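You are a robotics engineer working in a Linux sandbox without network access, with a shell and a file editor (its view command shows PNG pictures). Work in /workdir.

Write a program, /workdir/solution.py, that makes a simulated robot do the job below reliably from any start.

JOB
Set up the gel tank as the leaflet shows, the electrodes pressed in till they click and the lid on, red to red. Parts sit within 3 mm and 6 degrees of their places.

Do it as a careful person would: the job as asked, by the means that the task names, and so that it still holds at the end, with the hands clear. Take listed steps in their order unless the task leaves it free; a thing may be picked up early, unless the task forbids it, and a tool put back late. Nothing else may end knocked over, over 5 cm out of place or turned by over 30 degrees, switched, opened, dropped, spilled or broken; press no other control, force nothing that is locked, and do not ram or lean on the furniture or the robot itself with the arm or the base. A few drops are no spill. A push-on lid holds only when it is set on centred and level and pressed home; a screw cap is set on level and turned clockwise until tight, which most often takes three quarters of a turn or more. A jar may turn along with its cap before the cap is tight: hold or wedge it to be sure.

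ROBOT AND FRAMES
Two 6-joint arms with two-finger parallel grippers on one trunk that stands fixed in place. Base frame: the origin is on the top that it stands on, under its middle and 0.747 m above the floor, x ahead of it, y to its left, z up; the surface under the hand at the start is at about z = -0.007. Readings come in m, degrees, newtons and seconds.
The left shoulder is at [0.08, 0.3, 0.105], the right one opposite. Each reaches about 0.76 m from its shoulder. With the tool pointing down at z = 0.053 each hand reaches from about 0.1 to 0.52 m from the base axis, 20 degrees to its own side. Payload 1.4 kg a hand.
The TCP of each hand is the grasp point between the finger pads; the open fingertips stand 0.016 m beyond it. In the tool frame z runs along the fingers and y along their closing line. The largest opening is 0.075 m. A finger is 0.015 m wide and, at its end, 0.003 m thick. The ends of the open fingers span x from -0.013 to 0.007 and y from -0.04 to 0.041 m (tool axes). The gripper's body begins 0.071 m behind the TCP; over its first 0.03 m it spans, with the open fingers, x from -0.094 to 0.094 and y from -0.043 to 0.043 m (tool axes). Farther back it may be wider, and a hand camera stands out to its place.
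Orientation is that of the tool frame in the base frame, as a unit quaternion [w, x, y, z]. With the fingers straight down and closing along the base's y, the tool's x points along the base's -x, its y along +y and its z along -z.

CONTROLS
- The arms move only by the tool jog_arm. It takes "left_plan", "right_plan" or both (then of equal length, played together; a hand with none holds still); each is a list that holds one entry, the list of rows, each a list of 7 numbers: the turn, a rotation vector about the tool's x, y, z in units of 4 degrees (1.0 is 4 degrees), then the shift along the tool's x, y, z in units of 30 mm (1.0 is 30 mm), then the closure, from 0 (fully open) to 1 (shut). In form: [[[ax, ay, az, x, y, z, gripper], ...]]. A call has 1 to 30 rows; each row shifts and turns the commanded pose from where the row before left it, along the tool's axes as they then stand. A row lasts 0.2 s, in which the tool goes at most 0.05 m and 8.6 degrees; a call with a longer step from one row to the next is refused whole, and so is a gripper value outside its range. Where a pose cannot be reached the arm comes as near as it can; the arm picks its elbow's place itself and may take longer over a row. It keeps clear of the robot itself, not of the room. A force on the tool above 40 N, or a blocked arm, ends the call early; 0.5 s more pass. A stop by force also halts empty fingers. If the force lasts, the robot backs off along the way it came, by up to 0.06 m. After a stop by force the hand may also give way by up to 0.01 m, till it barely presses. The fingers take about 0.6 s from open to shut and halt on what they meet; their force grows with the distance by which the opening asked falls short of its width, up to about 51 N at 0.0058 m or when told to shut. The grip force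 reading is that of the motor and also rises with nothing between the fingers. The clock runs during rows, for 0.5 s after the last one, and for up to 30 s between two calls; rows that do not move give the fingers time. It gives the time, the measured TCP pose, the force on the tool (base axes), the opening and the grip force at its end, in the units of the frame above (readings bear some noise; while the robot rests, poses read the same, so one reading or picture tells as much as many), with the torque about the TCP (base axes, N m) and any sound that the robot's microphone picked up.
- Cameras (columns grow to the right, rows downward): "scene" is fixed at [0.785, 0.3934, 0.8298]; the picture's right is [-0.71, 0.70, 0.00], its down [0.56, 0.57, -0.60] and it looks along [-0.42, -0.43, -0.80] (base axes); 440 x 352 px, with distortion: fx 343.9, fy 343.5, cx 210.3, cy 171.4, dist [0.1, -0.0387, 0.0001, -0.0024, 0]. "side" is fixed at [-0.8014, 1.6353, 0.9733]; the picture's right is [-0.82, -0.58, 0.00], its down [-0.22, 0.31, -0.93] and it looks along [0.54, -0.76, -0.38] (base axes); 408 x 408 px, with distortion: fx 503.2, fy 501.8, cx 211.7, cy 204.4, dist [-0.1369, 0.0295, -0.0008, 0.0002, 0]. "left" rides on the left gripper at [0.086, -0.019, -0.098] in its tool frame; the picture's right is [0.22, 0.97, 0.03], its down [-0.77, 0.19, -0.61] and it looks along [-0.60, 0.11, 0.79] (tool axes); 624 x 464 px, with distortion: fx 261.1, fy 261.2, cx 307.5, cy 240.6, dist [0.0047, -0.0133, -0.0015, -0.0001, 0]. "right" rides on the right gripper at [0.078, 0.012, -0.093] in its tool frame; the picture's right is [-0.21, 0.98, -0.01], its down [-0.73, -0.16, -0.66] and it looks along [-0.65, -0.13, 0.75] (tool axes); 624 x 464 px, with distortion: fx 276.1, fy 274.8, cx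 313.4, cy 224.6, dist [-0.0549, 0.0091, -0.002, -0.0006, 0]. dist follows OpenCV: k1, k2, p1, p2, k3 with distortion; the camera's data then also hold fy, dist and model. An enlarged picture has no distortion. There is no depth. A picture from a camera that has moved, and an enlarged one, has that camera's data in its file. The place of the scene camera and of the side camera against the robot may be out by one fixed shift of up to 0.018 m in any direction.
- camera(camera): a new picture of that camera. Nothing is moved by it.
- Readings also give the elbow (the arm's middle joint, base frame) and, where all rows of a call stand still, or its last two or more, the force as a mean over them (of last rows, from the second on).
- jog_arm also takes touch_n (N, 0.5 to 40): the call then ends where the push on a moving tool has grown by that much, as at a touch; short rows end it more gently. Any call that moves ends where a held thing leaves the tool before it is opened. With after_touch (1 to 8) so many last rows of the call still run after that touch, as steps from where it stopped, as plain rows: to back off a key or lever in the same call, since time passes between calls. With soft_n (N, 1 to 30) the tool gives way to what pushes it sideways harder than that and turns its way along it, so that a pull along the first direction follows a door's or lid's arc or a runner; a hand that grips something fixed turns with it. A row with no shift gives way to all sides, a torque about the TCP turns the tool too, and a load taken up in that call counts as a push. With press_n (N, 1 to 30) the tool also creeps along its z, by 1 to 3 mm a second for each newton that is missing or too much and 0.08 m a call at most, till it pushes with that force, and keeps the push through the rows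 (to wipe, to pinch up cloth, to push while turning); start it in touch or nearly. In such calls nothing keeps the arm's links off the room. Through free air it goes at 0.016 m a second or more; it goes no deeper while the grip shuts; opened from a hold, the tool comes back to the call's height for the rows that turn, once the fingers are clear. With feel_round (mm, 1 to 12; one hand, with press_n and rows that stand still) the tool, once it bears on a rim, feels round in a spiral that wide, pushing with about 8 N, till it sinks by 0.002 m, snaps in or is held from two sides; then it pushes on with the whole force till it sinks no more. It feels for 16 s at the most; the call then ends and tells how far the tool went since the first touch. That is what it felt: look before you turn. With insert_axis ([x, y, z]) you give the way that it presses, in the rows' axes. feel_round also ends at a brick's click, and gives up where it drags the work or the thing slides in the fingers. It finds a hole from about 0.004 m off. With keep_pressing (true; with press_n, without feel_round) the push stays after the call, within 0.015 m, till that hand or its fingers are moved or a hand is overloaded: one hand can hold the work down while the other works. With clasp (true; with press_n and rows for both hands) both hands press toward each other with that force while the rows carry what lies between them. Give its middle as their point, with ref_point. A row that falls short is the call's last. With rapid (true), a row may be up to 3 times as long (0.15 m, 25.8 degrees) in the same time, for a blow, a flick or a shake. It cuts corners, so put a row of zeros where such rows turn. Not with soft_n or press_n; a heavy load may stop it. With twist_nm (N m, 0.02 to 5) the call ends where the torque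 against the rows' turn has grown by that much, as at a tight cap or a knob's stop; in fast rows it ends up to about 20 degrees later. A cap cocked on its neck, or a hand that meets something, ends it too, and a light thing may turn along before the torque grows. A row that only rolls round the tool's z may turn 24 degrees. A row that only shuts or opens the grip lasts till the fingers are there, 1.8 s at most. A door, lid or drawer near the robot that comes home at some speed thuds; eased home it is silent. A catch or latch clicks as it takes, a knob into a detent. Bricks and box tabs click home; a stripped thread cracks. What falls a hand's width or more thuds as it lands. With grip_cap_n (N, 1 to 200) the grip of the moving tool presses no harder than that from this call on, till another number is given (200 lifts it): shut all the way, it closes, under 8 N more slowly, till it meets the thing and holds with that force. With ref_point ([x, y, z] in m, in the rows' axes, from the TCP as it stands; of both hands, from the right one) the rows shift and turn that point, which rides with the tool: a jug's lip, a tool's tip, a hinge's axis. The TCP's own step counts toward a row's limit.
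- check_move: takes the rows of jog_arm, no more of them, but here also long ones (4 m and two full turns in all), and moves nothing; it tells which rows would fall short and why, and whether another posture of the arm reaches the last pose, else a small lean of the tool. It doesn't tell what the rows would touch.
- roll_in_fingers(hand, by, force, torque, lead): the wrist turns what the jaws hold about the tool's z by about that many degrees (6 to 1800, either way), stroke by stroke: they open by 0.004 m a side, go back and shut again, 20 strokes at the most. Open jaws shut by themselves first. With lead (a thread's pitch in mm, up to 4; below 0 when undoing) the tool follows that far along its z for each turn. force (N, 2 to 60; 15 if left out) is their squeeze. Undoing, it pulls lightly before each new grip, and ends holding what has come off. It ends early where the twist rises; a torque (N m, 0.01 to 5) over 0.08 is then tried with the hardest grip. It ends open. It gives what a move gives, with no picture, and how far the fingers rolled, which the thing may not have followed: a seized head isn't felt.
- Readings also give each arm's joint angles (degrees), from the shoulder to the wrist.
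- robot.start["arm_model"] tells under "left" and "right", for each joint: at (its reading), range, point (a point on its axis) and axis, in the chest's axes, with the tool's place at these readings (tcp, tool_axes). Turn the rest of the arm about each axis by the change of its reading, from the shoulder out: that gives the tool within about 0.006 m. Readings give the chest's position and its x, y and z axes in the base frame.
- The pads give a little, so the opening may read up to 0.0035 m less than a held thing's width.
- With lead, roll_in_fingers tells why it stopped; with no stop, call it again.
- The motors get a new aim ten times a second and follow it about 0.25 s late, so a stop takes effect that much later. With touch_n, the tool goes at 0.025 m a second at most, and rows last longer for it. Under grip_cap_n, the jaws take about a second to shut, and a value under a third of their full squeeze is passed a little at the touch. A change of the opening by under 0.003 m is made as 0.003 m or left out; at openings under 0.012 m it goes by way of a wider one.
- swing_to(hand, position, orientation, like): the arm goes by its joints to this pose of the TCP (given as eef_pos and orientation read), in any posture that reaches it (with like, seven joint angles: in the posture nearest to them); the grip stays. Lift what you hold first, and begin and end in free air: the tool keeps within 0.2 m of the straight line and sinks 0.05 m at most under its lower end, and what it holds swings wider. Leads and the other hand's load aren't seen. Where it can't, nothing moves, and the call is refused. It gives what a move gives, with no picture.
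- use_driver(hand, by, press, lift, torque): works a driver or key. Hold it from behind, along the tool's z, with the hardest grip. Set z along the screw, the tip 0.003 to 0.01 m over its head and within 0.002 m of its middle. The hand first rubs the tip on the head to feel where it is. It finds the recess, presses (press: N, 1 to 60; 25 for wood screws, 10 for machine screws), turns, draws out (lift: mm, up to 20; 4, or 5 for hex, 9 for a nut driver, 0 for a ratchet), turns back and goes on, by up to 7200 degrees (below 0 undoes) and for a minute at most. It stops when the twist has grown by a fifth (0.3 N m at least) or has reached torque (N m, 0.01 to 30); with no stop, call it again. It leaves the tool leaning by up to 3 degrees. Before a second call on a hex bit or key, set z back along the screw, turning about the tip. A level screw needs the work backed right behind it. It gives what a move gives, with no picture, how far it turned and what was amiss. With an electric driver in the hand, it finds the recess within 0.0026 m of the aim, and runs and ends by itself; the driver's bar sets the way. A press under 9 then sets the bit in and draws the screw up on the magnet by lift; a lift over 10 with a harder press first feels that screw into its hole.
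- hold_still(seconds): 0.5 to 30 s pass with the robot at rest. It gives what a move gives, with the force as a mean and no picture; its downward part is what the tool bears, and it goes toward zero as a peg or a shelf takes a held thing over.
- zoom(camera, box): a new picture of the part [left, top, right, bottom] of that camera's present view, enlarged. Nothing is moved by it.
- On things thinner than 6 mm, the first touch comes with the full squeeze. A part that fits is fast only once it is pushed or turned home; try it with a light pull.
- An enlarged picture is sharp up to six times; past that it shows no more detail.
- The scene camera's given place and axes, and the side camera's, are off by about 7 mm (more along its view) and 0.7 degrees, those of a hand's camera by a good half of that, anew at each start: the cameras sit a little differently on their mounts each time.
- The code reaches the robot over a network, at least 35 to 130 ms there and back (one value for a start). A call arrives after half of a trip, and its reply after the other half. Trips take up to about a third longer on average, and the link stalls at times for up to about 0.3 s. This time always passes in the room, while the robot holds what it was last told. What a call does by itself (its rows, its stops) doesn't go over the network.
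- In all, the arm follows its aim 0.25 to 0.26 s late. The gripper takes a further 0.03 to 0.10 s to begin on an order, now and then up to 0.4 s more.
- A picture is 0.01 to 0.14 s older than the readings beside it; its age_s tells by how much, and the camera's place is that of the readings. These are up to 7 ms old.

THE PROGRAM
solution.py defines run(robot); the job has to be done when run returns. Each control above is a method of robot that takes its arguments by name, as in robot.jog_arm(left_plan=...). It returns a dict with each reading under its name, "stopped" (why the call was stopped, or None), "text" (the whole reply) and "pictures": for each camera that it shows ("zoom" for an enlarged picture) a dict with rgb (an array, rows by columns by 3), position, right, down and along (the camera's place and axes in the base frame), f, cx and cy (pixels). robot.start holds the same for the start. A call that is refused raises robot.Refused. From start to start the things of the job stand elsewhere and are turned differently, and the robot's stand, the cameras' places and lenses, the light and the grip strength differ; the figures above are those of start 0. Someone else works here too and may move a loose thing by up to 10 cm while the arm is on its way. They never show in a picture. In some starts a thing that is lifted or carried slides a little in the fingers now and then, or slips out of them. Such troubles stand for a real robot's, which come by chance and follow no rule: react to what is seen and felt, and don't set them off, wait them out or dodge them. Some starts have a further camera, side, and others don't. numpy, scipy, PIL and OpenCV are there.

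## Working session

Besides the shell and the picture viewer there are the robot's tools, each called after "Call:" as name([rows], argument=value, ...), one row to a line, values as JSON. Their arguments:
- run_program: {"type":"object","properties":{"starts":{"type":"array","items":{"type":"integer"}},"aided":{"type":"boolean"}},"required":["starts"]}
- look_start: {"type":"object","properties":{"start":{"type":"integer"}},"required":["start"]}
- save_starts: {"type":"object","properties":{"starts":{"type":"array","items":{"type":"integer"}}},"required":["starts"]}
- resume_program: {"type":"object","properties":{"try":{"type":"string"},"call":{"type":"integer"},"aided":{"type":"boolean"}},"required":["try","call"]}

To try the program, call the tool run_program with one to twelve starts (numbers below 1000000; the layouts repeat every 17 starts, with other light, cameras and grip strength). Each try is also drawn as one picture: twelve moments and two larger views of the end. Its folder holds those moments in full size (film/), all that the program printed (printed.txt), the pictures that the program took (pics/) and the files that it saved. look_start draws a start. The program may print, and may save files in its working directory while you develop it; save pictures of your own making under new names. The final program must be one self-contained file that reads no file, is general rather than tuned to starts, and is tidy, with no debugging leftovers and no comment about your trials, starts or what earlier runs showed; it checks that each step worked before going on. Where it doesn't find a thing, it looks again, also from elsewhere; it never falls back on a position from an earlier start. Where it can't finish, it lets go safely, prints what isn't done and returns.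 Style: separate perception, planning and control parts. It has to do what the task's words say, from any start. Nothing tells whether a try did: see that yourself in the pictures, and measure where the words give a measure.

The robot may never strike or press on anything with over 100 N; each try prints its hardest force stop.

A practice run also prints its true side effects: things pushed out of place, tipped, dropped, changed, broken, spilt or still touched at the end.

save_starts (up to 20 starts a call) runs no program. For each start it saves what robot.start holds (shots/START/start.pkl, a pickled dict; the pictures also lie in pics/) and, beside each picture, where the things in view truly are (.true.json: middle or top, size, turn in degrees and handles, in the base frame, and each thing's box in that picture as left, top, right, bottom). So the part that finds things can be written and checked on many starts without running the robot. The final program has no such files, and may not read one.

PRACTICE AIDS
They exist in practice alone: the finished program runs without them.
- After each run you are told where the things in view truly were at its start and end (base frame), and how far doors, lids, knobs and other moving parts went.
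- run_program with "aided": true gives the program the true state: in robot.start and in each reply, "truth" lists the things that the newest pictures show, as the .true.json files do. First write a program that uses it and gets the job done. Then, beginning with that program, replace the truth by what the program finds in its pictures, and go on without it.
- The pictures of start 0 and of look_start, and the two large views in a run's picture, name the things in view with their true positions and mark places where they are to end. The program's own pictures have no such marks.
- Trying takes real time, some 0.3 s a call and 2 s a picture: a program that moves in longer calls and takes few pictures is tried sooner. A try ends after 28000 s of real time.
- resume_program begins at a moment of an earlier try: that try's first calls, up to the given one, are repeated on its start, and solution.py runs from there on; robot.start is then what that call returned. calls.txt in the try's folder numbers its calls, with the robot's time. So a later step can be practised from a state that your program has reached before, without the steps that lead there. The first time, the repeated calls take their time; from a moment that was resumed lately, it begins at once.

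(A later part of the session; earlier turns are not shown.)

```bash
cd /workdir && cat src/a_geometry.py src/b_kit.py
```

```text
"""Sets up the gel tank as its leaflet shows: electrodes, tray, gates, combs and lid.

Perception fits solid models of the kit to the hand cameras' pictures and keeps one belief about
where the parts are and how the arms' readings err. Planning picks an arm, a grip and a way for
each part. Control carries that out, looks at the result and tries again where it has to.

Poses are 4 x 4 matrices. Units are metres and radians, but the models are drawn in millimetres.
"""
import itertools
from contextlib import suppress
from dataclasses import dataclass, field
from functools import cached_property, lru_cache, partial

import cv2
import numpy as np
from numpy.linalg import inv, norm
from scipy.linalg import block_diag
from scipy.spatial import ConvexHull, cKDTree
from scipy.spatial.transform import Rotation

# ==================================================================================================
# Geometry
# ==================================================================================================

MM = 1e-3
DEG = np.pi / 180
X, Y, Z = np.eye(3)
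BOTH = (-1, 1)
SIDES = ("left", "right")


def rot(vector):
    return cv2.Rodrigues(np.asarray(vector, float))[0]


def about(axis, angles):
    """The rotations about one axis by each of some angles."""
    cross, angles = np.cross(np.eye(3), axis), np.asarray(angles)[..., None, None]
    return np.eye(3) + np.sin(angles) * cross + (1 - np.cos(angles)) * (cross @ cross)


def rotvec(rotation):
    return Rotation.from_matrix(rotation).as_rotvec()


def pose(rotation=np.eye(3), position=(0, 0, 0)):
    """A pose, or a stack of them for a stack of rotations."""
    matrix = np.zeros((*np.shape(rotation)[:-2], 4, 4))
    matrix[..., :3, :3], matrix[..., :3, 3], matrix[..., 3, 3] = rotation, position, 1
    return matrix


def shift(vector):
    return pose(position=vector)


def turn(vector):
    return pose(rot(vector))


def rescaled(place, factor):
    """A pose, or a stack of them, with its distance from the origin multiplied by a factor."""
    return pose(place[..., :3, :3], place[..., :3, 3] * factor)


def twist(step):
    """The pose made of a shift (first three numbers) and a rotation vector (last three)."""
    return pose(rot(step[3:]), step[:3])


def between(start, end):
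    """The twist that leads from one pose to another, in the axes of the first."""
    step = inv(start) @ end
    return np.r_[step[:3, 3], rotvec(step[:3, :3])]


def apply(matrix, points):
    """Points moved by a pose, or by each of a stack of poses."""
    moved = np.atleast_2d(points) @ matrix[..., :3, :3].swapaxes(-1, -2) + matrix[..., None, :3, 3]
    return moved if np.ndim(points) > 1 else moved[..., 0, :]


def unit(vectors):
    return vectors / np.maximum(norm(vectors, axis=-1, keepdims=True), 1e-12)


def bearing(vectors):
    return np.arctan2(vectors[..., 1], vectors[..., 0])


def wrapped(angle):
    return (angle + np.pi) % (2 * np.pi) - np.pi


def spread(millimetres, degrees):
    """The covariance of a twist from its standard deviations (one for all axes, or three)."""
    return np.diag(np.r_[np.ones(3) * millimetres * MM, np.ones(3) * degrees * DEG] ** 2)


class Chain:
    """An arm's kinematics: a turret, three joints that pitch, one that yaws and one that rolls."""

    JOINTS = [0, 1, 3, 4, 5, 6]

    def __init__(self, model, chest):
        self.at = np.radians(model["at"])[self.JOINTS]
        self.low, self.high = np.radians(model["range"])[self.JOINTS].T
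        self.points = np.array(model["point"])[self.JOINTS] + chest
        self.axes = unit(np.array(model["axis"])[self.JOINTS])
        tool_axes = Rotation.from_matrix(np.transpose(model["tool_axes"])).as_matrix()
        self.home = pose(tool_axes, np.add(model["tcp"], chest))
        self.foot = self.points[0] * [1, 1, 0]
        self.wrist = self.points[5] + self.axes[5] * ((self.points[4] - self.points[5]) @ self.axes[5])
        self.wrist_in_tool = apply(inv(self.home), self.wrist)
        self.plane = np.cross(self.axes[1], Z) + 1j * Z

    def forward(self, joints):
        result = np.eye(4)
        for point, axis, angle in zip(self.points, self.axes, joints - self.at):
            rotation = rot(axis * angle)
            result = result @ pose(rotation, point - rotation @ point)
        return result @ self.home

    def inverse(self, tool):
        """Joint angles for a pose, or for a stack. Places in the arm's plane are complex numbers."""
        _, across, _, _, yaw_axis, roll_axis = self.axes
        wrist = apply(tool, self.wrist_in_tool) - self.foot
        turret = wrapped(bearing(wrist) - bearing(self.wrist - self.foot))
        rest = about(Z, -turret) @ tool[..., :3, :3] @ self.home[:3, :3].T
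        pointing = rest @ roll_axis
        yaw = np.arcsin(np.clip(pointing @ across, -1, 1)) - np.arcsin(across @ roll_axis)
        yaw *= np.sign(np.linalg.det([across, yaw_axis, roll_axis]))
        pitch = np.angle((roll_axis @ self.plane) / (pointing @ self.plane))
        upper, lower = np.diff(self.points[1:4], axis=0) @ self.plane
        end = ((about(Z, -turret) @ wrist[..., None])[..., 0] + self.foot - self.points[1]) @ self.plane
        end -= np.exp(-1j * pitch) * ((self.wrist - self.points[3]) @ self.plane)
        cosine = (abs(end) ** 2 - abs(upper) ** 2 - abs(lower) ** 2) / (2 * abs(upper * lower))
        elbow = np.arccos(np.clip(cosine, -1, 1)) - np.angle(upper / lower)
        shoulder = np.angle((upper + lower * np.exp(-1j * elbow)) / end)
        rolled = (about(across, pitch) @ about(yaw_axis, yaw)).swapaxes(-1, -2) @ rest @ yaw_axis
        roll = np.arctan2(rolled @ np.cross(roll_axis, yaw_axis), rolled @ yaw_axis)
        angles = [turret * self.axes[0, 2], shoulder, elbow, pitch - shoulder - elbow, yaw, roll]
        return wrapped(self.at + np.stack(angles, -1))

    def margin(self, joints):
        """How far the joints are from their limits, and the elbow from being nearly straight."""
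        upper, lower = np.diff(self.points[1:4], axis=0) @ self.plane
        bend = np.angle(upper / lower) + joints[..., 2] - self.at[2]
        return np.minimum(np.minimum(joints - self.low, self.high - joints).min(-1), (bend - 18 * DEG) / 2)


# ==================================================================================================
# Models of the kit and of the hand
# ==================================================================================================

# Red, green, blue and opacity.
PAINTS = {
    "ground": (.66, .66, .66, 1), "grey": (.58, .58, .59, 1), "white": (.88, .87, .85, 1),
    "dark": (.2, .2, .23, 1), "black": (.12, .12, .12, 1), "red": (.75, .15, .13, 1),
    "gold": (.65, .45, .1, 1), "cream": (.8, .8, .64, 1), "blue": (.13, .3, .72, 1),
    "green": (.15, .55, .28, 1), "orange": (.85, .45, .12, 1), "glass": (.55, .68, .75, .45),
    "tinted": (.25, .42, .62, .75),
}
RGBA = np.array(list(PAINTS.values()))
TEETH = {"blue": 6, "green": 8, "orange": 12}


class Shape:
    """A union of painted convex solids, each given by its corners in millimetres."""

    SPACING = 2.5 * MM

    def __init__(self, solids):
        self.drawing = solids
        self.solids = [corners * MM for _, corners in solids]
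        self.paint = np.array([list(PAINTS).index(paint) for paint, _ in solids])
        self.corners = np.concatenate(self.solids)
        self.low, self.high = self.corners.min(0), self.corners.max(0)
        self.planes = [self._planes(corners) for corners in self.solids]
        self.faces = np.concatenate(self.planes)
        self.first_face = np.cumsum([0] + [len(planes) for planes in self.planes[:-1]])

    @staticmethod
    def _planes(corners):
        planes = ConvexHull(corners).equations
        return planes[np.unique(planes.round(6) + 0., axis=0, return_index=True)[1]]

    def gaps(self, points):
        """Roughly how far each point is from each solid; below zero inside it."""
        heights = points @ self.faces[:, :3].T + self.faces[:, 3]
        return np.maximum.reduceat(heights, self.first_face, axis=1)

    def paint_at(self, points):
        inside = self.gaps(points) < 0
        return np.where(inside.any(1), self.paint[inside.argmax(1)], -1)

    def hits(self, eye, rays):
        """At which multiple of each ray it enters each solid; infinite where it misses."""
        depth = -(self.faces[:, :3] @ eye + self.faces[:, 3]).astype(np.float32)
        slope = (self.faces[:, :3] @ rays.T).astype(np.float32)
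        slope[slope == 0] = 1e-12
        crossing = depth[:, None] / slope
        enter = np.maximum.reduceat(np.where(slope < 0, crossing, 0), self.first_face)
        leave = np.minimum.reduceat(np.where(slope > 0, crossing, np.inf), self.first_face)
        return np.where(enter < leave, enter, np.inf).T

    @cached_property
    def edges(self):
        """Each edge's two ends, the normals of its two faces and its paint."""
        found = []
        for corners, planes, paint in zip(self.solids, self.planes, self.paint):
            lies_on = abs(corners @ planes[:, :3].T + planes[:, 3]) < 1e-6
            for a, b in itertools.combinations(range(len(planes)), 2):
                ends = corners[lies_on[:, a] & lies_on[:, b]]
                if len(ends) == 2 and norm(ends[1] - ends[0]) > 1.5 * MM:
                    found.append((*ends, planes[a, :3], planes[b, :3], paint))
        return found

    @cached_property
    def samples(self):
        """Short pieces of the edges that can show: not buried, not on a flat seam, not doubled."""
        rows = []
        for start, end, first, second, paint in self.edges:
            length = norm(end - start)
            count = int(np.ceil(length / self.SPACING / max(1, length / .025) ** .5))
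            rows += [(start + (end - start) * (i + .5) / count, (end - start) / length,
                      first, second, Z, length / count, first @ second > .8, paint)
                     for i in range(count)]
        vectors = [(name, float, 3) for name in ("point", "tangent", "first", "second", "outward")]
        pieces = np.rec.array(rows, vectors + [("length", float), ("smooth", bool), ("paint", int)])
        ways = (pieces.first + pieces.second, pieces.first - pieces.second, pieces.second - pieces.first)
        around = np.array([self.paint_at(pieces.point + .04 * MM * way) for way in ways])
        clear, same = (around < 0) | (RGBA[around, 3] < 1), around == pieces.paint
        pieces.outward = unit((np.array(ways) * clear[..., None]).sum(0))
        keep = clear.any(0) & (pieces.smooth | same[0] | (same[1] == same[2]))
        for a, b in sorted(cKDTree(pieces.point).query_pairs(.15 * MM)):
            if keep[a] and keep[b]:
                keep[a if clear[1:, b].all() else b] = False
        return pieces[keep]


def block(x, y, z):
    """A box's corners; each extent is a pair, or a half width about zero."""
    spans = [(-span, span) if np.isscalar(span) else span for span in (x, y, z)]
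    return np.array(list(itertools.product(*spans)), float)


def drum(x, radius, heights):
    angles = np.linspace(0, 2 * np.pi, 14, endpoint=False)
    return np.array([[x + radius * np.cos(a), radius * np.sin(a), z] for z in heights for a in angles])


def mirrored(solids, *axes):
    """The solids together with their mirror images along the given axes."""
    for axis in axes:
        solids = solids + [(paint, corners * (1 - 2 * axis)) for paint, corners in solids]
    return solids


def tank_solids():
    ribs = [("white", block((x - 1.6, x + 1.6), (37.8, 42.3), (z, 49.6)))
            for x, z in ((52.5, 25.6), (62.8, 25.6), (84.5, 13.4), (99, 13.4))]
    return [
        ("black", block(116, 55.8, (0, 2.3))), ("grey", block(116, 55.8, (2.3, 10))),
        ("white", block(106.8, 48.4, (10, 13.4))), ("dark", block(64.3, 42.3, (13.4, 25.6))),
        ("red", block((66.5, 99.8), 37.3, (13.4, 13.5))),
        ("black", block((-99.8, -66.5), 37.3, (13.4, 13.5))),
        *mirrored([("glass", block(106.8, (42.3, 48.4), (13.4, 50))),
                   ("glass", block(110.8, (48.4, 52.4), (39.3, 43.8)))], Y),
        *mirrored([("glass", block((100.6, 106.8), 42.3, (13.4, 50))),
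                   ("glass", block((106.8, 110.8), 48.4, (39.3, 43.8)))], X),
        *mirrored(ribs, X, Y),
    ]


def tray_solids():
    return [
        ("cream", block(50, 37.2, (2.8, 4.4))),
        *[("red", block((x - 3, x + 3), 36, (4.4, 4.5))) for x in (-30, 0, 30)],
        *mirrored([("cream", block(50, (37.2, 41.3), (2.8, 14.4)))], Y),
        *mirrored([("cream", block((2.5, 27.5), (37.2, 41.3), (14.4, 22.7))),
                   ("cream", block((32.5, 50), (37.2, 41.3), (14.4, 22.7))),
                   ("cream", block((7.3, 22.7), (37.7, 40.9), (22.7, 43.7)))], X, Y),
    ]


def electrode_solids(paint):
    return [
        (paint, block(4.9, 41.5, (2.3, 8.3))), (paint, block(4.9, 41.5, (26.6, 34))),
        *mirrored([(paint, block(4.9, (32.1, 41.5), (8.3, 26.6)))], Y),
        (paint, block(4.9, 12.5, (34, 57.4))), ("gold", drum(0, 1.9, (57.4, 71))),
    ]


def gate_solids():
    return [("grey", block(3, 41.5, (2.1, 28))), ("grey", block(3, 17.7, (28, 45.4))),
            *mirrored([("black", block((3, 3.1), 36.1, (2.3, 5.4)))], X)]


def comb_solids(paint):
    pitch = 68 / TEETH[paint]
    teeth = [(paint, block(.8, (y + .17 * pitch, y + .83 * pitch), (0, 9)))
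             for y in np.arange(TEETH[paint]) * pitch - 34]
    return [(paint, block(2, 41, (9, 24))), (paint, block(2, 17.6, (24, 39.7))), *teeth]


def lid_solids():
    return [("tinted", block(110, 52, (0, 35.2))), ("white", block(24.6, 6.9, (35.2, 54.2))),
            ("red", drum(91, 9.1, (35.2, 48.5))), ("black", drum(-91, 9.1, (35.2, 48.5)))]


@lru_cache(None)
def finger_shape(opening, scale=1):
    """Both fingers in the tool's axes, opening millimetres apart, measured in the kit's scale."""
    tip, neck, root = (block(x, (opening / 2, opening / 2 + thickness), (z,)) / scale
                       for x, thickness, z in (((-7.3, 5.5), 2.7, 14.5), ((-27.6, 7.1), 7, -15.2),
                                               ((-55.2, 9.1), 21.7, -55)))
    return Shape(mirrored([("black", np.r_[tip, neck]), ("black", np.r_[neck, root])], Y))


PALM = Shape([("black", block((-94, 10), 65, (-110, -57)))])


@dataclass
class Tab:
    """A place to grip: the middle of its top, the axis to close along, and sizes in millimetres."""

    top: tuple
    closing: np.ndarray
    thickness: float
    depth: float
    slides: tuple = (0,)

    @property
    def middle(self):
        return self.top - self.depth / 2 * Z


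@dataclass(eq=False)
class Thing:
    """A piece of the kit. Its origin is the middle of its underside; the tank's red end is at +x."""

    name: str
    shape: Shape
    marks: dict
    tabs: list = field(default_factory=list)
    reversible: bool = True
    least_quality: float = .27
    holder: object = None
    seated: bool = False
    sightings: int = 0
    misses: int = 0
    last_viewpoint: np.ndarray = None

    @property
    def is_thin(self):
        return self.shape.high[0] < 10 * MM

    @property
    def is_drab(self):
        return set(self.marks) <= {"grey", "black"}


def make_kit():
    """The things by name. Their marks are points that have to show in a certain colour."""
    plate = block((0,), (-30, -15, 0, 15, 30), (14, 21))
    frame = np.r_[block((0,), (-36, -18, 0, 18, 36), (30,)), block((0,), 6, (42, 52))]
    things = [
        Thing("tank", Shape(tank_solids()), {"red": block((72, 82, 92), (-25, 0, 25), (13.5,))},
              reversible=False, least_quality=.3),
        Thing("tray", Shape(tray_solids()),
              {"red": block((-30, 0, 30), (-24, -8, 8, 24), (4.5,)),
               "cream": block((-42, -15, 15, 42), (-20, 0, 20), (4.5,))},
              [Tab((x, y, 43.7), Y, 3.6, 15) for x in (-15, 15) for y in (-39.3, 39.3)]),
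        Thing("lid", Shape(lid_solids()),
              {"tinted": block((-65, -45, 45, 65), 30, (35,)), "red": drum(91, 6, (44,))},
              [Tab((0, 0, 54.2), Y, 14, 15), Tab((0, 0, 54.2), X, 50, 15)], reversible=False),
    ]
    things += [Thing(f"{paint} electrode", Shape(electrode_solids(paint)), {paint: frame},
                     [Tab((0, 0, 57.4), X, 10, 20)], least_quality=.38) for paint in ("red", "black")]
    things += [Thing(f"{paint} comb", Shape(comb_solids(paint)), {paint: plate},
                     [Tab((0, 0, 39.7), X, 4, 14, (0, -8, 8))]) for paint in TEETH]
    things += [Thing(f"{which} gate", Shape(gate_solids()), {"grey": plate},
                     [Tab((0, 0, 45.7), X, 6, 16, (0, -8, 8))], least_quality=.34)
               for which in ("first", "second")]
    return {thing.name: thing for thing in things}
```

```bash
cd /workdir && cat src/d_world.py
```

```text
# ==================================================================================================
# Perception: one belief about the things and the arms
# ==================================================================================================

class Belief:
    """A joint Gaussian over named vectors and poses, kept by an extended Kalman filter."""

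    def __init__(self):
        self.mean, self.slots, self.covariance = {}, {}, np.zeros((0, 0))

    def __getitem__(self, key):
        return self.mean[key]

    @staticmethod
    def _plus(value, step):
        return value @ twist(step) if value.ndim == 2 else value + step

    @staticmethod
    def _minus(value, base):
        return between(base, value) if value.ndim == 2 else value - base

    def _linearise(self, function, keys):
        """The value of a function that reads these entries, and its derivative."""
        value, step = function(), 1e-6
        slope = np.zeros((len(self._minus(value, value)), len(self.covariance)))
        for key in keys:
            mean = self.mean[key]
            for slot, nudge in zip(self.slots[key], np.eye(len(self.slots[key])) * step):
                self.mean[key] = self._plus(mean, nudge)
                slope[:, slot] = self._minus(function(), value) / step
            self.mean[key] = mean
        return value, slope

    def deviation(self, key):
        return np.sqrt(np.diag(self.covariance)[self.slots[key]])

    def predict(self, function, keys):
        value, slope = self._linearise(function, keys)
        return value, slope @ self.covariance @ slope.T

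    def assign(self, key, function, keys, noise):
        """Makes an entry, new or old, a function of other entries plus noise."""
        if key not in self.slots:
            self.slots[key] = len(self.covariance) + np.arange(len(noise))
            self.covariance = block_diag(self.covariance, noise)
        value, slope = self._linearise(function, keys)
        change = np.eye(len(self.covariance))
        change[self.slots[key]] = slope
        self.mean[key], self.covariance = value, change @ self.covariance @ change.T
        self.loosen(key, noise)

    def put(self, key, value, noise):
        self.assign(key, lambda: np.array(value, float), [], noise)

    def loosen(self, key, noise):
        self.covariance[np.ix_(self.slots[key], self.slots[key])] += noise

    def observe(self, error, keys, noise, gate=np.inf):
        """Takes in that error() is zero but for noise, unless that is over gate sigmas off."""
        before, step = dict(self.mean), np.zeros(len(self.covariance))
        for _ in range(2):
            value, slope = self._linearise(error, keys)
            surprise = slope @ step - value
            weighting = inv(slope @ self.covariance @ slope.T + noise)
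            gain = self.covariance @ slope.T @ weighting
            step = gain @ surprise
            self.mean = {key: self._plus(mean, step[self.slots[key]]) for key, mean in before.items()}
        if surprise @ weighting @ surprise > gate ** 2:
            self.mean = before
            return False
        kept = np.eye(len(step)) - gain @ slope
        self.covariance = kept @ self.covariance @ kept.T + gain @ noise @ gain.T
        return True


def tool_reading(reply, side):
    w, x, y, z = reply[f"{side}_orientation"]
    return pose(Rotation.from_quat([x, y, z, w]).as_matrix(), reply[f"{side}_eef_pos"])


class Hand:
    """Where a hand and its camera truly are, given the readings and what is known of their errors:
    an offset in each joint, a fixed shift, the camera's seat, and play that changes with each move."""

    PLAY = spread(.6, .2)
    REST = np.radians([0, 25, 74, 81, 90, 0])

    def __init__(self, side, start, belief):
        self.side, self.belief = side, belief
        self.chain = Chain(start["arm_model"][side], np.array(start["chest position"]))
        self.keys = [(side, name) for name in ("offsets", "shift", "play", "mount")]
        self.offsets, self.shift, self.play, self.mount = self.keys
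        self.joints = self.chain.inverse(tool_reading(start, side))
        self.opening = start[f"{side}_width"]
        picture = Picture(start["pictures"][side])
        self.read_mount = inv(tool_reading(start, side)) @ picture.place
        belief.put(self.offsets, np.zeros(6), np.diag(np.radians([.5, .4, .6, 3.5, 2.5, 2.5]) ** 2))
        belief.assign(self.shift, self._levelling_shift, [self.offsets], np.eye(3) * (2.5 * MM) ** 2)
        belief.put(self.play, np.zeros(6), self.PLAY)
        belief.put(self.mount, self.read_mount, spread(4.5, .3))
        self._find_fingers(picture)

    def _levelling_shift(self):
        """Readings put the fingertips about right in the rest posture, whatever the offsets."""
        off = self.chain.forward(self.REST + self.belief[self.offsets])
        return (self.chain.forward(self.REST) - off)[:3, 3]

    def _find_fingers(self, picture):
        def fingers():
            return inv(self.belief[self.mount])
        for _ in range(2):
            guess, doubt = self.belief.predict(fingers, [self.mount])
            fit = fit_shape(picture, self.fingers(), guess, doubt + spread(.5, 0), [])
            if fit:
                self.belief.observe(lambda: between(fit.place, fingers()) - fit.pull, [self.mount],
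                                    inv(fit.information) + spread(.3, .2))

    def fingers(self, scale=1):
        return finger_shape(round(self.opening / MM), round(scale, 2))

    def take_reading(self, reply):
        joints = self.chain.inverse(tool_reading(reply, self.side))
        kept = np.exp(-norm(joints - self.joints) / (40 * DEG) - .01)
        self.belief.assign(self.play, lambda: self.belief[self.play] * kept, [self.play],
                           self.PLAY * (1 - kept ** 2))
        self.joints, self.opening = joints, reply[f"{self.side}_width"]

    def tool(self, joints=None):
        """The true pose of the tool, now or at other joint readings."""
        joints = (self.joints if joints is None else joints) + self.belief[self.offsets]
        return shift(self.belief[self.shift]) @ self.chain.forward(joints) @ twist(self.belief[self.play])

    def camera(self):
        return self.tool() @ self.belief[self.mount]

    def joints_for(self, tool):
        """The joint readings at which the tool truly has this pose."""
        plain = shift(-self.belief[self.shift]) @ tool @ inv(twist(self.belief[self.play]))
        return self.chain.inverse(plain) - self.belief[self.offsets]

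    def margin(self, tool):
        """How far inside the arm's limits a pose is; below zero if it is out of reach."""
        joints = self.joints_for(tool)
        offsets, doubt = self.belief[self.offsets], 2 * self.belief.deviation(self.offsets)
        return np.min([self.chain.margin(joints + off) for off in (0, offsets - doubt, offsets + doubt)], 0)


class World:
    """Where the things are. The pose of a held thing is kept against the hand that holds it."""

    def __init__(self, start):
        self.belief = Belief()
        self.belief.put("scale", [.97], np.eye(1) * .04 ** 2)
        self.belief.put("table", [0.], np.eye(1) * (7 * MM) ** 2)
        self.hands = {side: Hand(side, start, self.belief) for side in SIDES}
        self.things = make_kit()
        self.tank = self.things["tank"]
        self.last_seen = {}
        for thing in self.things.values():
            self.belief.put(thing, np.eye(4), spread(1000, 180))

    @property
    def scale(self):
        return self.belief["scale"][0]

    @property
    def table(self):
        return self.belief["table"][0]

    def state(self, thing):
        """All that looking for a thing may change."""
        return dict(self.belief.mean), self.belief.covariance.copy(), dict(vars(thing))

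    def restore(self, thing, state):
        mean, covariance, record = state
        self.belief.mean, self.belief.covariance = dict(mean), covariance.copy()
        vars(thing).update(record)

    def loose(self):
        return [thing for thing in self.things.values() if not thing.seated]

    def known(self):
        return [thing for thing in self.loose() if thing.sightings]

    def load(self, hand):
        return next((thing for thing in self.things.values() if thing.holder is hand), None)

    def keys(self, thing):
        """The belief's entries that a thing's pose depends on."""
        return [thing, *(thing.holder.keys if thing.holder else [])]

    @staticmethod
    def frame(holder):
        return holder.tool() if holder else np.eye(4)

    def place(self, thing):
        return self.frame(thing.holder) @ self.belief[thing]

    def corners(self, thing, place=None):
        return apply(self.place(thing) if place is None else place, thing.shape.corners * self.scale)

    def hand_over(self, thing, holder, noise):
        """Lets a thing ride with another holder from where it is now."""
        former, keys = thing.holder, self.keys(thing)
        thing.holder = holder
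        self.belief.assign(thing, lambda: inv(self.frame(holder)) @ self.frame(former) @ self.belief[thing],
                           {*keys, *self.keys(thing)}, noise)

    def clamp(self, thing, hand, tab):
        """Notes that the fingers have shut on a tab, which centres it and turns it square to them."""
        self.hand_over(thing, hand, spread(1 + tab.closing, 2 - tab.closing))

        def askew():
            middle = apply(self.belief[thing], tab.middle * MM * self.scale)
            return np.r_[middle[1], (self.belief[thing][:3, :3] @ tab.closing)[::2]]
        self.belief.observe(askew, [thing], np.diag([.4 * MM, .5 * DEG, .5 * DEG]) ** 2)

    def leave_in_tank(self, thing, seat):
        """Notes that a thing was let go in its seat (millimetres, in the tank's axes)."""
        thing.holder, thing.misses = None, 0
        self.belief.assign(thing, lambda: self.place(self.tank) @ shift(seat * MM * self.scale),
                           [self.tank, "scale"], spread(.5, .6))

    def join(self, thing, seat):
        """Makes a seated thing a part of the tank's model."""
        tank, thing.seated = self.tank, True
        tank.shape = Shape(tank.shape.drawing + [(paint, corners + seat) for paint, corners in thing.shape.drawing])
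        if "electrode" in thing.name:
            tank.marks.update({colour: points + seat for colour, points in thing.marks.items()})

    def doubt(self, thing, millimetres, degrees):
        """Allows for a thing having been shifted and turned on the table."""
        upright = inv(block_diag(*[self.place(thing)[:3, :3]] * 2))
        self.belief.loosen(thing, upright @ spread(millimetres * (X + Y), degrees * Z) @ upright.T)

    def forget(self, thing):
        if thing.sightings:
            self.last_seen[thing] = self.place(thing)[:3, 3]
        thing.holder, thing.sightings = None, 0

    def seen_from(self, hand, thing):
        """Where the thing's model has to be, in the camera's axes, to look like the thing."""
        return rescaled(inv(hand.camera()) @ self.place(thing), 1 / self.scale)

    def expect(self, hand, thing):
        return self.belief.predict(lambda: self.seen_from(hand, thing),
                                   {"scale", *hand.keys, *self.keys(thing)})

    def box(self, hand, picture, thing):
        """The top left and bottom right corner of the thing in a picture."""
        pixels = picture.project(apply(self.seen_from(hand, thing), thing.shape.corners))
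        return np.array([pixels.min(0), pixels.max(0)])

    def screens(self, hand, picture, thing):
        """The shapes that may hide a thing or lie behind it."""
        tool = inv(self.belief[hand.mount])
        tool[:3, 3] /= self.scale
        low, high = self.box(hand, picture, thing)
        boxes = [(other, self.box(hand, picture, other)) for other in self.known() if other is not thing]
        return [(hand.fingers(self.scale), tool), (PALM, tool)] + [
            (other.shape, self.seen_from(hand, other))
            for other, box in boxes if (box[0] < high).all() and (box[1] > low).all()]

    def showing(self, hand, picture, thing, points):
        """The pixels of those points of a thing that nothing else should hide."""
        points = apply(self.seen_from(hand, thing), points)
        pixels = picture.project(points)
        return pixels[picture.holds(pixels) & (transparency(self.screens(hand, picture, thing), points) > .4)]

    def exposure(self, hand, picture, thing):
        """The share of a thing that should show in a picture."""
        points = thing.shape.samples.point[::5]
        return len(self.showing(hand, picture, thing, points)) / len(points)

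    def lacks_colour(self, hand, picture, thing):
        """Whether marks of a thing that are in plain view fail to have their colour. Grey is
        left out, as bare metal may look anything from black to white."""
        marks = [(colour, self.showing(hand, picture, thing, points * MM))
                 for colour, points in thing.marks.items() if colour != "grey"]
        return any(len(pixels) > 3 and picture.is_coloured(colour, pixels).mean() < .2 for colour, pixels in marks)

    def take_in(self, hand, thing, fit, gate=6):
        """Corrects the belief by a fit. The farther off a thing is, the less its distance counts."""
        ray = fit.place[:3, 3] @ fit.place[:3, :3]
        farness = max(1, norm(ray) / .2) ** 2
        noise = inv(fit.information) * 2 + spread(.15 * farness, .12 * farness)
        noise[:3, :3] += np.outer(ray, ray) * (.1 * ray @ ray) ** 2
        return self.belief.observe(lambda: between(fit.place, self.seen_from(hand, thing)) - fit.pull,
                                   {"scale", *hand.keys, *self.keys(thing)}, noise, gate)

    def convincing(self, thing, fit, caution=0):
        return fit is not None and fit.quality > thing.least_quality + caution + 3 / fit.extent

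    def track(self, hand, picture, thing):
        """Looks for a thing about where it should be, and tells whether it is there."""
        exposure = self.exposure(hand, picture, thing)
        if exposure < .2:
            return False
        guess, doubt = self.expect(hand, thing)
        fit = fit_shape(picture, thing.shape, guess, doubt + spread(.3, .2), self.screens(hand, picture, thing))
        if fit is None:
            return False
        before = self.state(thing)
        if self.convincing(thing, fit) and self.take_in(hand, thing, fit) \
                and not self.lacks_colour(hand, picture, thing):
            thing.misses, viewpoint = 0, hand.camera()[:3, 3]
            if norm(viewpoint - thing.last_viewpoint) > 35 * MM:
                thing.sightings, thing.last_viewpoint = thing.sightings + 1, viewpoint
            return True
        self.restore(thing, before)
        thing.misses += exposure > .4 if thing.sightings == 1 else exposure > .7 and fit.extent > 45
        return False

    def suppose(self, thing, place):
        """Starts the belief about a thing anew: it rests on the table somewhere near this pose."""
        loose = spread((50, 50, .3), (.15, .15, 20)) if thing is self.tank else spread((50, 50, 4), (2, 2, 20))
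        axes = block_diag(place[:3, :3], place[:3, :3])
        level = self.table
        thing.holder, thing.sightings, thing.misses = None, 1, 0
        self.belief.assign(thing, lambda: shift((self.table - level) * Z) @ place, ["table"],
                           axes.T @ loose @ axes)

    def is_vacant(self, thing, places):
        """For each pose on the table, whether the thing would stand clear of all others there."""
        shape = thing.shape
        middle = (shape.low + shape.high) / 2 * [1, 1, .8]
        probes = apply(places, (middle + np.outer(np.linspace(-.8, .8, 9), shape.high * Y)) * self.scale)
        vacant = np.ones(len(places), bool)
        for other in self.known():
            if other is not thing and not other.holder:
                inside = apply(inv(self.place(other)), probes) / self.scale
                vacant &= ~((inside > other.shape.low - 2 * MM)
                            & (inside < other.shape.high + 2 * MM)).all(-1).any(-1)
        return vacant

    def try_place(self, hand, picture, thing, place):
        """Supposes a thing to be about at this pose, and tells how well the picture bears that out."""
        self.suppose(thing, place)
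        guess, doubt = self.expect(hand, thing)
        ray = unit(guess[:3, 3] @ guess[:3, :3])
        aim = block_diag((np.eye(3) - np.outer(ray, ray)) / (4 * MM) ** 2, np.eye(3) / (4 * DEG) ** 2)
        fit = fit_shape(picture, thing.shape, guess, inv(inv(doubt) + aim), self.screens(hand, picture, thing))
        if self.convincing(thing, fit, .07 * thing.is_drab) and colour_match(picture, thing, fit.place) > .35 \
                and self.take_in(hand, thing, fit, gate=4.5) and self.exposure(hand, picture, thing) > .5 \
                and self.is_vacant(thing, self.place(thing)[None])[0]:
            return fit.quality - 3 / fit.extent
        return 0

    def detect(self, hand, picture, thing):
        """Looks for a thing anywhere on the table in this picture, and tells whether it is there."""
        camera = rescaled(hand.camera(), 1 / self.scale)
        places = poses_on_lines(picture, thing.shape, camera, shift(self.table / self.scale * Z))
        places = places[self.is_vacant(thing, rescaled(places, self.scale))]
        best_score = 0
        best = before = self.state(thing)
        for guess in likely_places(picture, thing, inv(camera) @ places, 8):
            score = self.try_place(hand, picture, thing, rescaled(camera @ guess, self.scale))
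            if score > best_score:
                thing.last_viewpoint = hand.camera()[:3, 3]
                best_score, best = score, self.state(thing)
            self.restore(thing, before)
        self.restore(thing, best)
        return best_score > 0

    def follow(self, hand, picture):
        """Follows the known things in a picture, forgets those that are gone, returns those it shows.
        If most of them are amiss at once, it is the belief as a whole that is too sure of itself."""
        misses = {thing: thing.misses for thing in self.known()}
        seen = {thing for thing in misses if self.track(hand, picture, thing)}
        missed = [thing for thing in misses if thing.misses > misses[thing]]
        if len(missed) > max(2, len(seen)):
            self.belief.covariance *= 6
            seen |= {thing for thing in missed if self.track(hand, picture, thing)}
        for thing in missed:
            if not thing.holder and thing.misses > min(thing.sightings, 3):
                self.forget(thing)
        return seen
```

```bash
cd /workdir && cat src/f_planning.py
```

```text
# ==================================================================================================
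# Planning
# ==================================================================================================

FINGERTIP = 15 * MM
SAFE_MARGIN = 3 * DEG
CARRY_HEIGHT = 100 * MM
PARKING_HEIGHT = 250 * MM
HALF_TURN = turn(np.pi * Z)


class Setback(Exception):
    """Something went wrong in a way that another try may mend."""


class Defeat(Exception):
    """The job can't be finished."""


@dataclass
class Step:
    """A part, its seat in the tank, the height over the seat at which it may first touch,
    the height under which it counts as in, the pushes (newtons) that press it home, whether it has
    to click, and how far beyond the tank it has to be held so as not to hide it. Lengths are in
    millimetres."""

    thing: Thing
    seat: np.ndarray
    entry: float
    slack: float = 6.5
    pushes: tuple = ()
    clicks: bool = False
    standoff: float = 0


def assembly_steps(things, combs):
    """The leaflet's steps, given the combs' colours from the black end to the red end."""
    return [
        *[Step(things[f"{colour} electrode"], x * X + 13.5 * Z, 37, slack=12, pushes=(14, 22, 29, 35), clicks=True)
          for colour, x in (("red", 91.8), ("black", -91.8))],
        Step(things["tray"], 25.6 * Z, 25, slack=4.5),
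        Step(things["first gate"], -57.6 * X + 25.6 * Z, 25),
        Step(things["second gate"], 57.6 * X + 25.6 * Z, 25),
        *[Step(things[f"{colour} comb"], x * X + 31 * Z, 11) for colour, x in zip(combs, (-30, 0, 30))],
        Step(things["lid"], 43.8 * Z, 11, slack=3.5, pushes=(14,), standoff=110),
    ]


@dataclass
class Grip:
    """A hand, the tool's pose in the part's axes, the tab that it takes, what it costs to lean or
    to grip off centre, and the opening to come with."""

    hand: Hand
    tool: np.ndarray
    tab: Tab
    cost: float = 0
    opening: float = 0


def raised(place, height):
    return shift(height * Z) @ place


def pointing_down(position, heading):
    return shift(position) @ turn(heading * Z) @ turn(np.pi * Y)


def within_reach(hand, tool):
    """The pose, leant outwards as little as the arm needs to reach it, or as suits it best."""
    axis = unit(np.cross(tool[:3, 3] - hand.chain.foot, Z))
    leans = np.arange(0, 46) * DEG
    leant = pose(about(axis, leans) @ tool[:3, :3], tool[:3, 3])
    return leant[np.argmax(np.minimum(hand.margin(leant), SAFE_MARGIN) - leans / 10)]


def straight_line(start, end, step, angle=5 * DEG):
    """Poses along the straight way, without the start."""
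    change = between(start, end)
    count = int(max(norm(change[:3]) / step, norm(change[3:]) / angle)) + 1
    return [start @ twist(change * (i + 1) / count) for i in range(count)]


class Planner:
    """Chooses grips, places to change grip at, viewpoints and ways from what the world holds."""

    def __init__(self, world):
        self.world = world
        self.vacated = {}

    # ---- Grips ----

    def seat(self, step, turned=False):
        place = self.world.place(self.world.tank) @ shift(step.seat * MM * self.world.scale)
        return place @ HALF_TURN if turned else place

    def grips(self, thing):
        """Every way to take a part by a tab."""
        for tab, way in itertools.product(thing.tabs, BOTH):
            level = np.transpose([np.cross(way * tab.closing, -Z), way * tab.closing, -Z])
            for slide, lean in itertools.product(tab.slides, range(-30, 31, 6)):
                tips = (tab.top + slide * level[:, 0] - tab.depth * Z) * MM * self.world.scale
                tool = pose(level @ rot(lean * DEG * Y), tips) @ shift((2 * MM, 0, -FINGERTIP))
                for hand in self.world.hands.values():
                    yield Grip(hand, tool, tab, (lean / 15) ** 2 + abs(slide) / 16)

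    def room(self, grip, thing, place, gap):
        """The least distance from the table or the other things to the hand, with the part at this
        place and each finger that far off its tab."""
        world = self.world
        camera = apply(world.belief[grip.hand.mount], block(22, 22, (-25, 2)) * MM)
        fingers = finger_shape(round(grip.tab.thickness * world.scale + 2 * gap / MM)).samples.point
        points = apply(place @ grip.tool, np.r_[fingers, PALM.samples.point, camera])
        gaps = [other.shape.gaps(apply(inv(world.place(other)), points) / world.scale).min()
                for other in world.known() if other is not thing]
        return min([points[:, 2].min() - world.table + 3 * MM, *gaps])

    def fit_opening(self, grip, thing):
        """Sets the opening that leaves the fingers the most leeway, and returns that leeway."""
        place = self.world.place(thing)
        leeway, gap = max((min(gap, self.room(grip, thing, place, gap)), gap)
                          for gap in np.array([2, 3, 4, 5, 7]) * MM)
        grip.opening = grip.tab.thickness * self.world.scale * MM + 2 * gap
        return leeway

    @staticmethod
    def tightness(leeway):
        return (6 * MM / (leeway + 1.5 * MM)) ** 2 if leeway > -MM else np.inf

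    @staticmethod
    def strain(grip, places, rise=30 * MM, least=SAFE_MARGIN):
        """What it costs the arm to hold the part at each place and above it; infinite out of reach."""
        margin = np.minimum(*(grip.hand.margin(raised(places, height) @ grip.tool) for height in (0, rise)))
        distance = norm(places[..., :3, 3] - grip.hand.chain.foot, axis=-1)
        return np.where(margin > least, (8 * DEG / np.maximum(margin, DEG)) ** 2 + 2 * distance, np.inf)

    def best_seat(self, step, grip, least=SAFE_MARGIN):
        """What it costs to seat a part in this grip, and whether it goes in turned end for end."""
        options = []
        for turned in (False, True)[:1 + step.thing.reversible]:
            seat = self.seat(step, turned)
            cost = self.strain(grip, seat, (step.entry + 8) * MM, least)
            if np.isfinite(cost):
                cost += self.tightness(self.room(grip, step.thing, seat, 2 * MM))
            options.append((cost, turned))
        return min(options)

    def resting_places(self, thing):
        """Free poses on the table amid the places where the kit has stood, and how cramped each is.
        Where a thin part stood, its rack is taken to be."""
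        world, cell = self.world, 2 * MM
        standing = {other: world.corners(other) for other in world.known() if not other.holder}
        ground = np.concatenate([*standing.values(), *self.vacated.values()])
        low, high = ground.min(0) - .2, ground.max(0) + .2

        def cells(points):
            return np.rint((points - low)[..., :2] / cell).astype(np.int32)

        def paint(points, value, border):
            outline = cv2.convexHull(cells(points))
            cv2.fillConvexPoly(free, outline, value)
            cv2.polylines(free, [outline], True, value, 1 + round(2 * border / cell))
        free = np.zeros(cells(high)[::-1], np.uint8)
        paint(ground, 1, 30 * MM)
        for other, corners in standing.items():
            if other is not thing:
                paint(corners, 0, 0)
        for other, corners in self.vacated.items():
            if other.is_thin:
                paint(corners, 0, 15 * MM)
        clearance = cv2.distanceTransform(free, cv2.DIST_L2, 5) * cell
        x, y, yaw = np.reshape(np.meshgrid(*(np.arange(low[k] + .2, high[k] - .2, 10 * MM) for k in (0, 1)),
                                           np.arange(0, 360, 15) * DEG), (3, -1))
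        places = pose(about(Z, yaw + bearing(world.place(world.tank)[:3, 0])), np.c_[x, y, 0 * x + world.table])
        sole = np.array(list(itertools.product(np.linspace(-1, 1, 9), np.linspace(-1, 1, 5), [0])))
        column, row = cells(apply(places, sole * thing.shape.high * world.scale)).T
        room = clearance[row, column].min(0)
        chosen = np.flatnonzero(room > 7 * MM)
        chosen = np.random.default_rng(0).permutation(chosen)[:1500]
        return places[chosen], (10 * MM / room[chosen]) ** 2 + 30 * abs(x[chosen] - ground[:, 0].mean())

    def costs_to_go(self, step, grips, places, penalties):
        """What is left to pay from holding a part in each grip, and from its resting at each place,
        if it may be put down and taken anew on its way to the seat."""
        holding = np.array([self.best_seat(step, grip)[0] for grip in grips])
        strains = np.array([self.strain(grip, places) for grip in grips])
        for _ in range(2):
            resting = 12 + penalties + (strains.T + holding + [grip.cost for grip in grips]).min(1)
            holding = np.minimum(holding, (strains + resting).min(1, initial=np.inf))
        return holding, resting

    def next_grip(self, step):
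        """The grip with which to begin a part's way to its seat; None if there is none."""
        thing, grips = step.thing, list(self.grips(step.thing))
        costs, _ = self.costs_to_go(step, grips, *self.resting_places(thing))
        costs += [grip.cost + self.strain(grip, self.world.place(thing)) for grip in grips]
        best, choice = np.inf, None
        for k in np.argsort(costs):
            if costs[k] >= best:
                break
            cost = costs[k] + self.tightness(self.fit_opening(grips[k], thing))
            if cost < best:
                best, choice = cost, grips[k]
        return choice

    def stopover(self, step, grip):
        """Where to put down a part that is held in this grip, so as to take it anew."""
        thing = step.thing
        places, penalties = self.resting_places(thing)
        _, costs = self.costs_to_go(step, list(self.grips(thing)), places, penalties)
        costs = np.minimum(costs, 1e3 + penalties) + self.strain(grip, places, least=DEG)
        costs += 3 * norm(places[:, :3, 3] - self.world.place(thing)[:3, 3], axis=1)
        for k in np.argsort(costs)[:100]:
            if np.isfinite(costs[k]) and self.room(grip, thing, places[k], 5 * MM) > 2 * MM:
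                return places[k]
        raise Setback("there is no free place to put it down")

    # ---- Ways ----

    def lowest_point(self, hand, tool):
        """The height of the lowest point of the hand and its load in this pose."""
        load = self.world.load(hand)
        carried = [self.world.corners(load, self.world.belief[load])] if load else []
        return apply(tool, np.concatenate([hand.fingers().corners, PALM.corners, *carried]))[:, 2].min()

    def clear_height(self):
        """A height that clears the whole kit."""
        return self.world.table + max(CARRY_HEIGHT, self.world.tank.shape.high[2] + 15 * MM)

    def aloft(self, hand, tool):
        """A reachable pose over this one in which the hand and its load clear the whole kit."""
        for _ in range(3):
            tool = within_reach(hand, raised(tool, max(0, self.clear_height() - self.lowest_point(hand, tool))))
        return tool

    def way(self, hand, goal):
        """Poses that lead up, across in an arc of the joints, and down to the goal. While it turns
        the lid, the hand draws back and rises, so that the lid's ends keep off what stands around."""
        start = hand.tool()
        first, last = self.aloft(hand, start), self.aloft(hand, goal)
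        joints, change = hand.joints_for(first), hand.joints_for(last) - hand.joints_for(first)
        count = int(max(abs(change[:3]).max() / (3.5 * DEG), abs(change[3:]).max() / (5.5 * DEG))) + 1
        swing = min(1, norm(between(first, last)[3:]) / 2) * (self.world.things["lid"].holder is hand)
        arc = []
        for share in np.arange(1, count + 1) / count:
            detour = shift(np.array([-.06, 0, .015]) * swing * np.sin(share * np.pi))
            arc.append(self.aloft(hand, detour @ hand.tool(joints + change * share)))
        poses = straight_line(start, first, 20 * MM) + arc + straight_line(last, goal, 20 * MM)
        return [tool for tool in poses[:-1] if hand.margin(tool) > 0] + [goal]

    # ---- Viewpoints ----

    def lookouts(self, near=None):
        """Hands with poses to search the table from, on a grid about the tank or, till that is
        found, ahead of the robot. Those nearest to a given point come first."""
        world = self.world

        def middle():
            return world.place(world.tank)[:2, 3] if world.tank.sightings else np.array([.25, -.1])
        grid = [(ahead, left) for left in (0, -.13, -.26, -.39, .13, .24) for ahead in (0, .12)]
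        if near is not None:
            grid.sort(key=lambda spot: norm(middle() + spot - near[:2]))
        for turned, spot in itertools.product(np.radians([0, 40, -40]), grid):
            position = np.r_[middle() + spot, self.clear_height() + 40 * MM]
            hand = world.hands["left" if spot[1] > 0 and position[1] > -.1 else "right"]
            yield hand, within_reach(hand, pointing_down(position, bearing(position - hand.chain.foot) / 2 + turned))

    def reading_poses(self):
        """Hands with poses from which their cameras look ahead at what stands behind the kit."""
        for lean, (side, y) in itertools.product((35, 50, 28), (("left", .25), ("left", .12), ("right", -.1),
                                                                ("left", .38), ("right", -.3))):
            yield self.world.hands[side], pointing_down((.35, y, PARKING_HEIGHT - .02), 0) @ turn(-lean * DEG * Y)

    def beside(self, hand, tool, attempt):
        """A pose over this one and to its side, from which the fingers don't hide what is below it.
        The first try looks from the side of the tank."""
        way = np.sign((self.world.place(self.world.tank) - tool)[:3, 3] @ tool[:3, 1] + 5 * MM) * (-1) ** attempt
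        poses = [self.aloft(hand, tool @ shift(offset * way * MM * Y)) for offset in (40, -40, 20, -20, 0)]
        return max(poses, key=lambda candidate: min(hand.margin(candidate), 2 * DEG))

    def parking(self, hand):
        """A pose out of the other arm's way, high over the table."""
        return within_reach(hand, pointing_down(hand.chain.foot + (.22, 0, PARKING_HEIGHT), 0))
```

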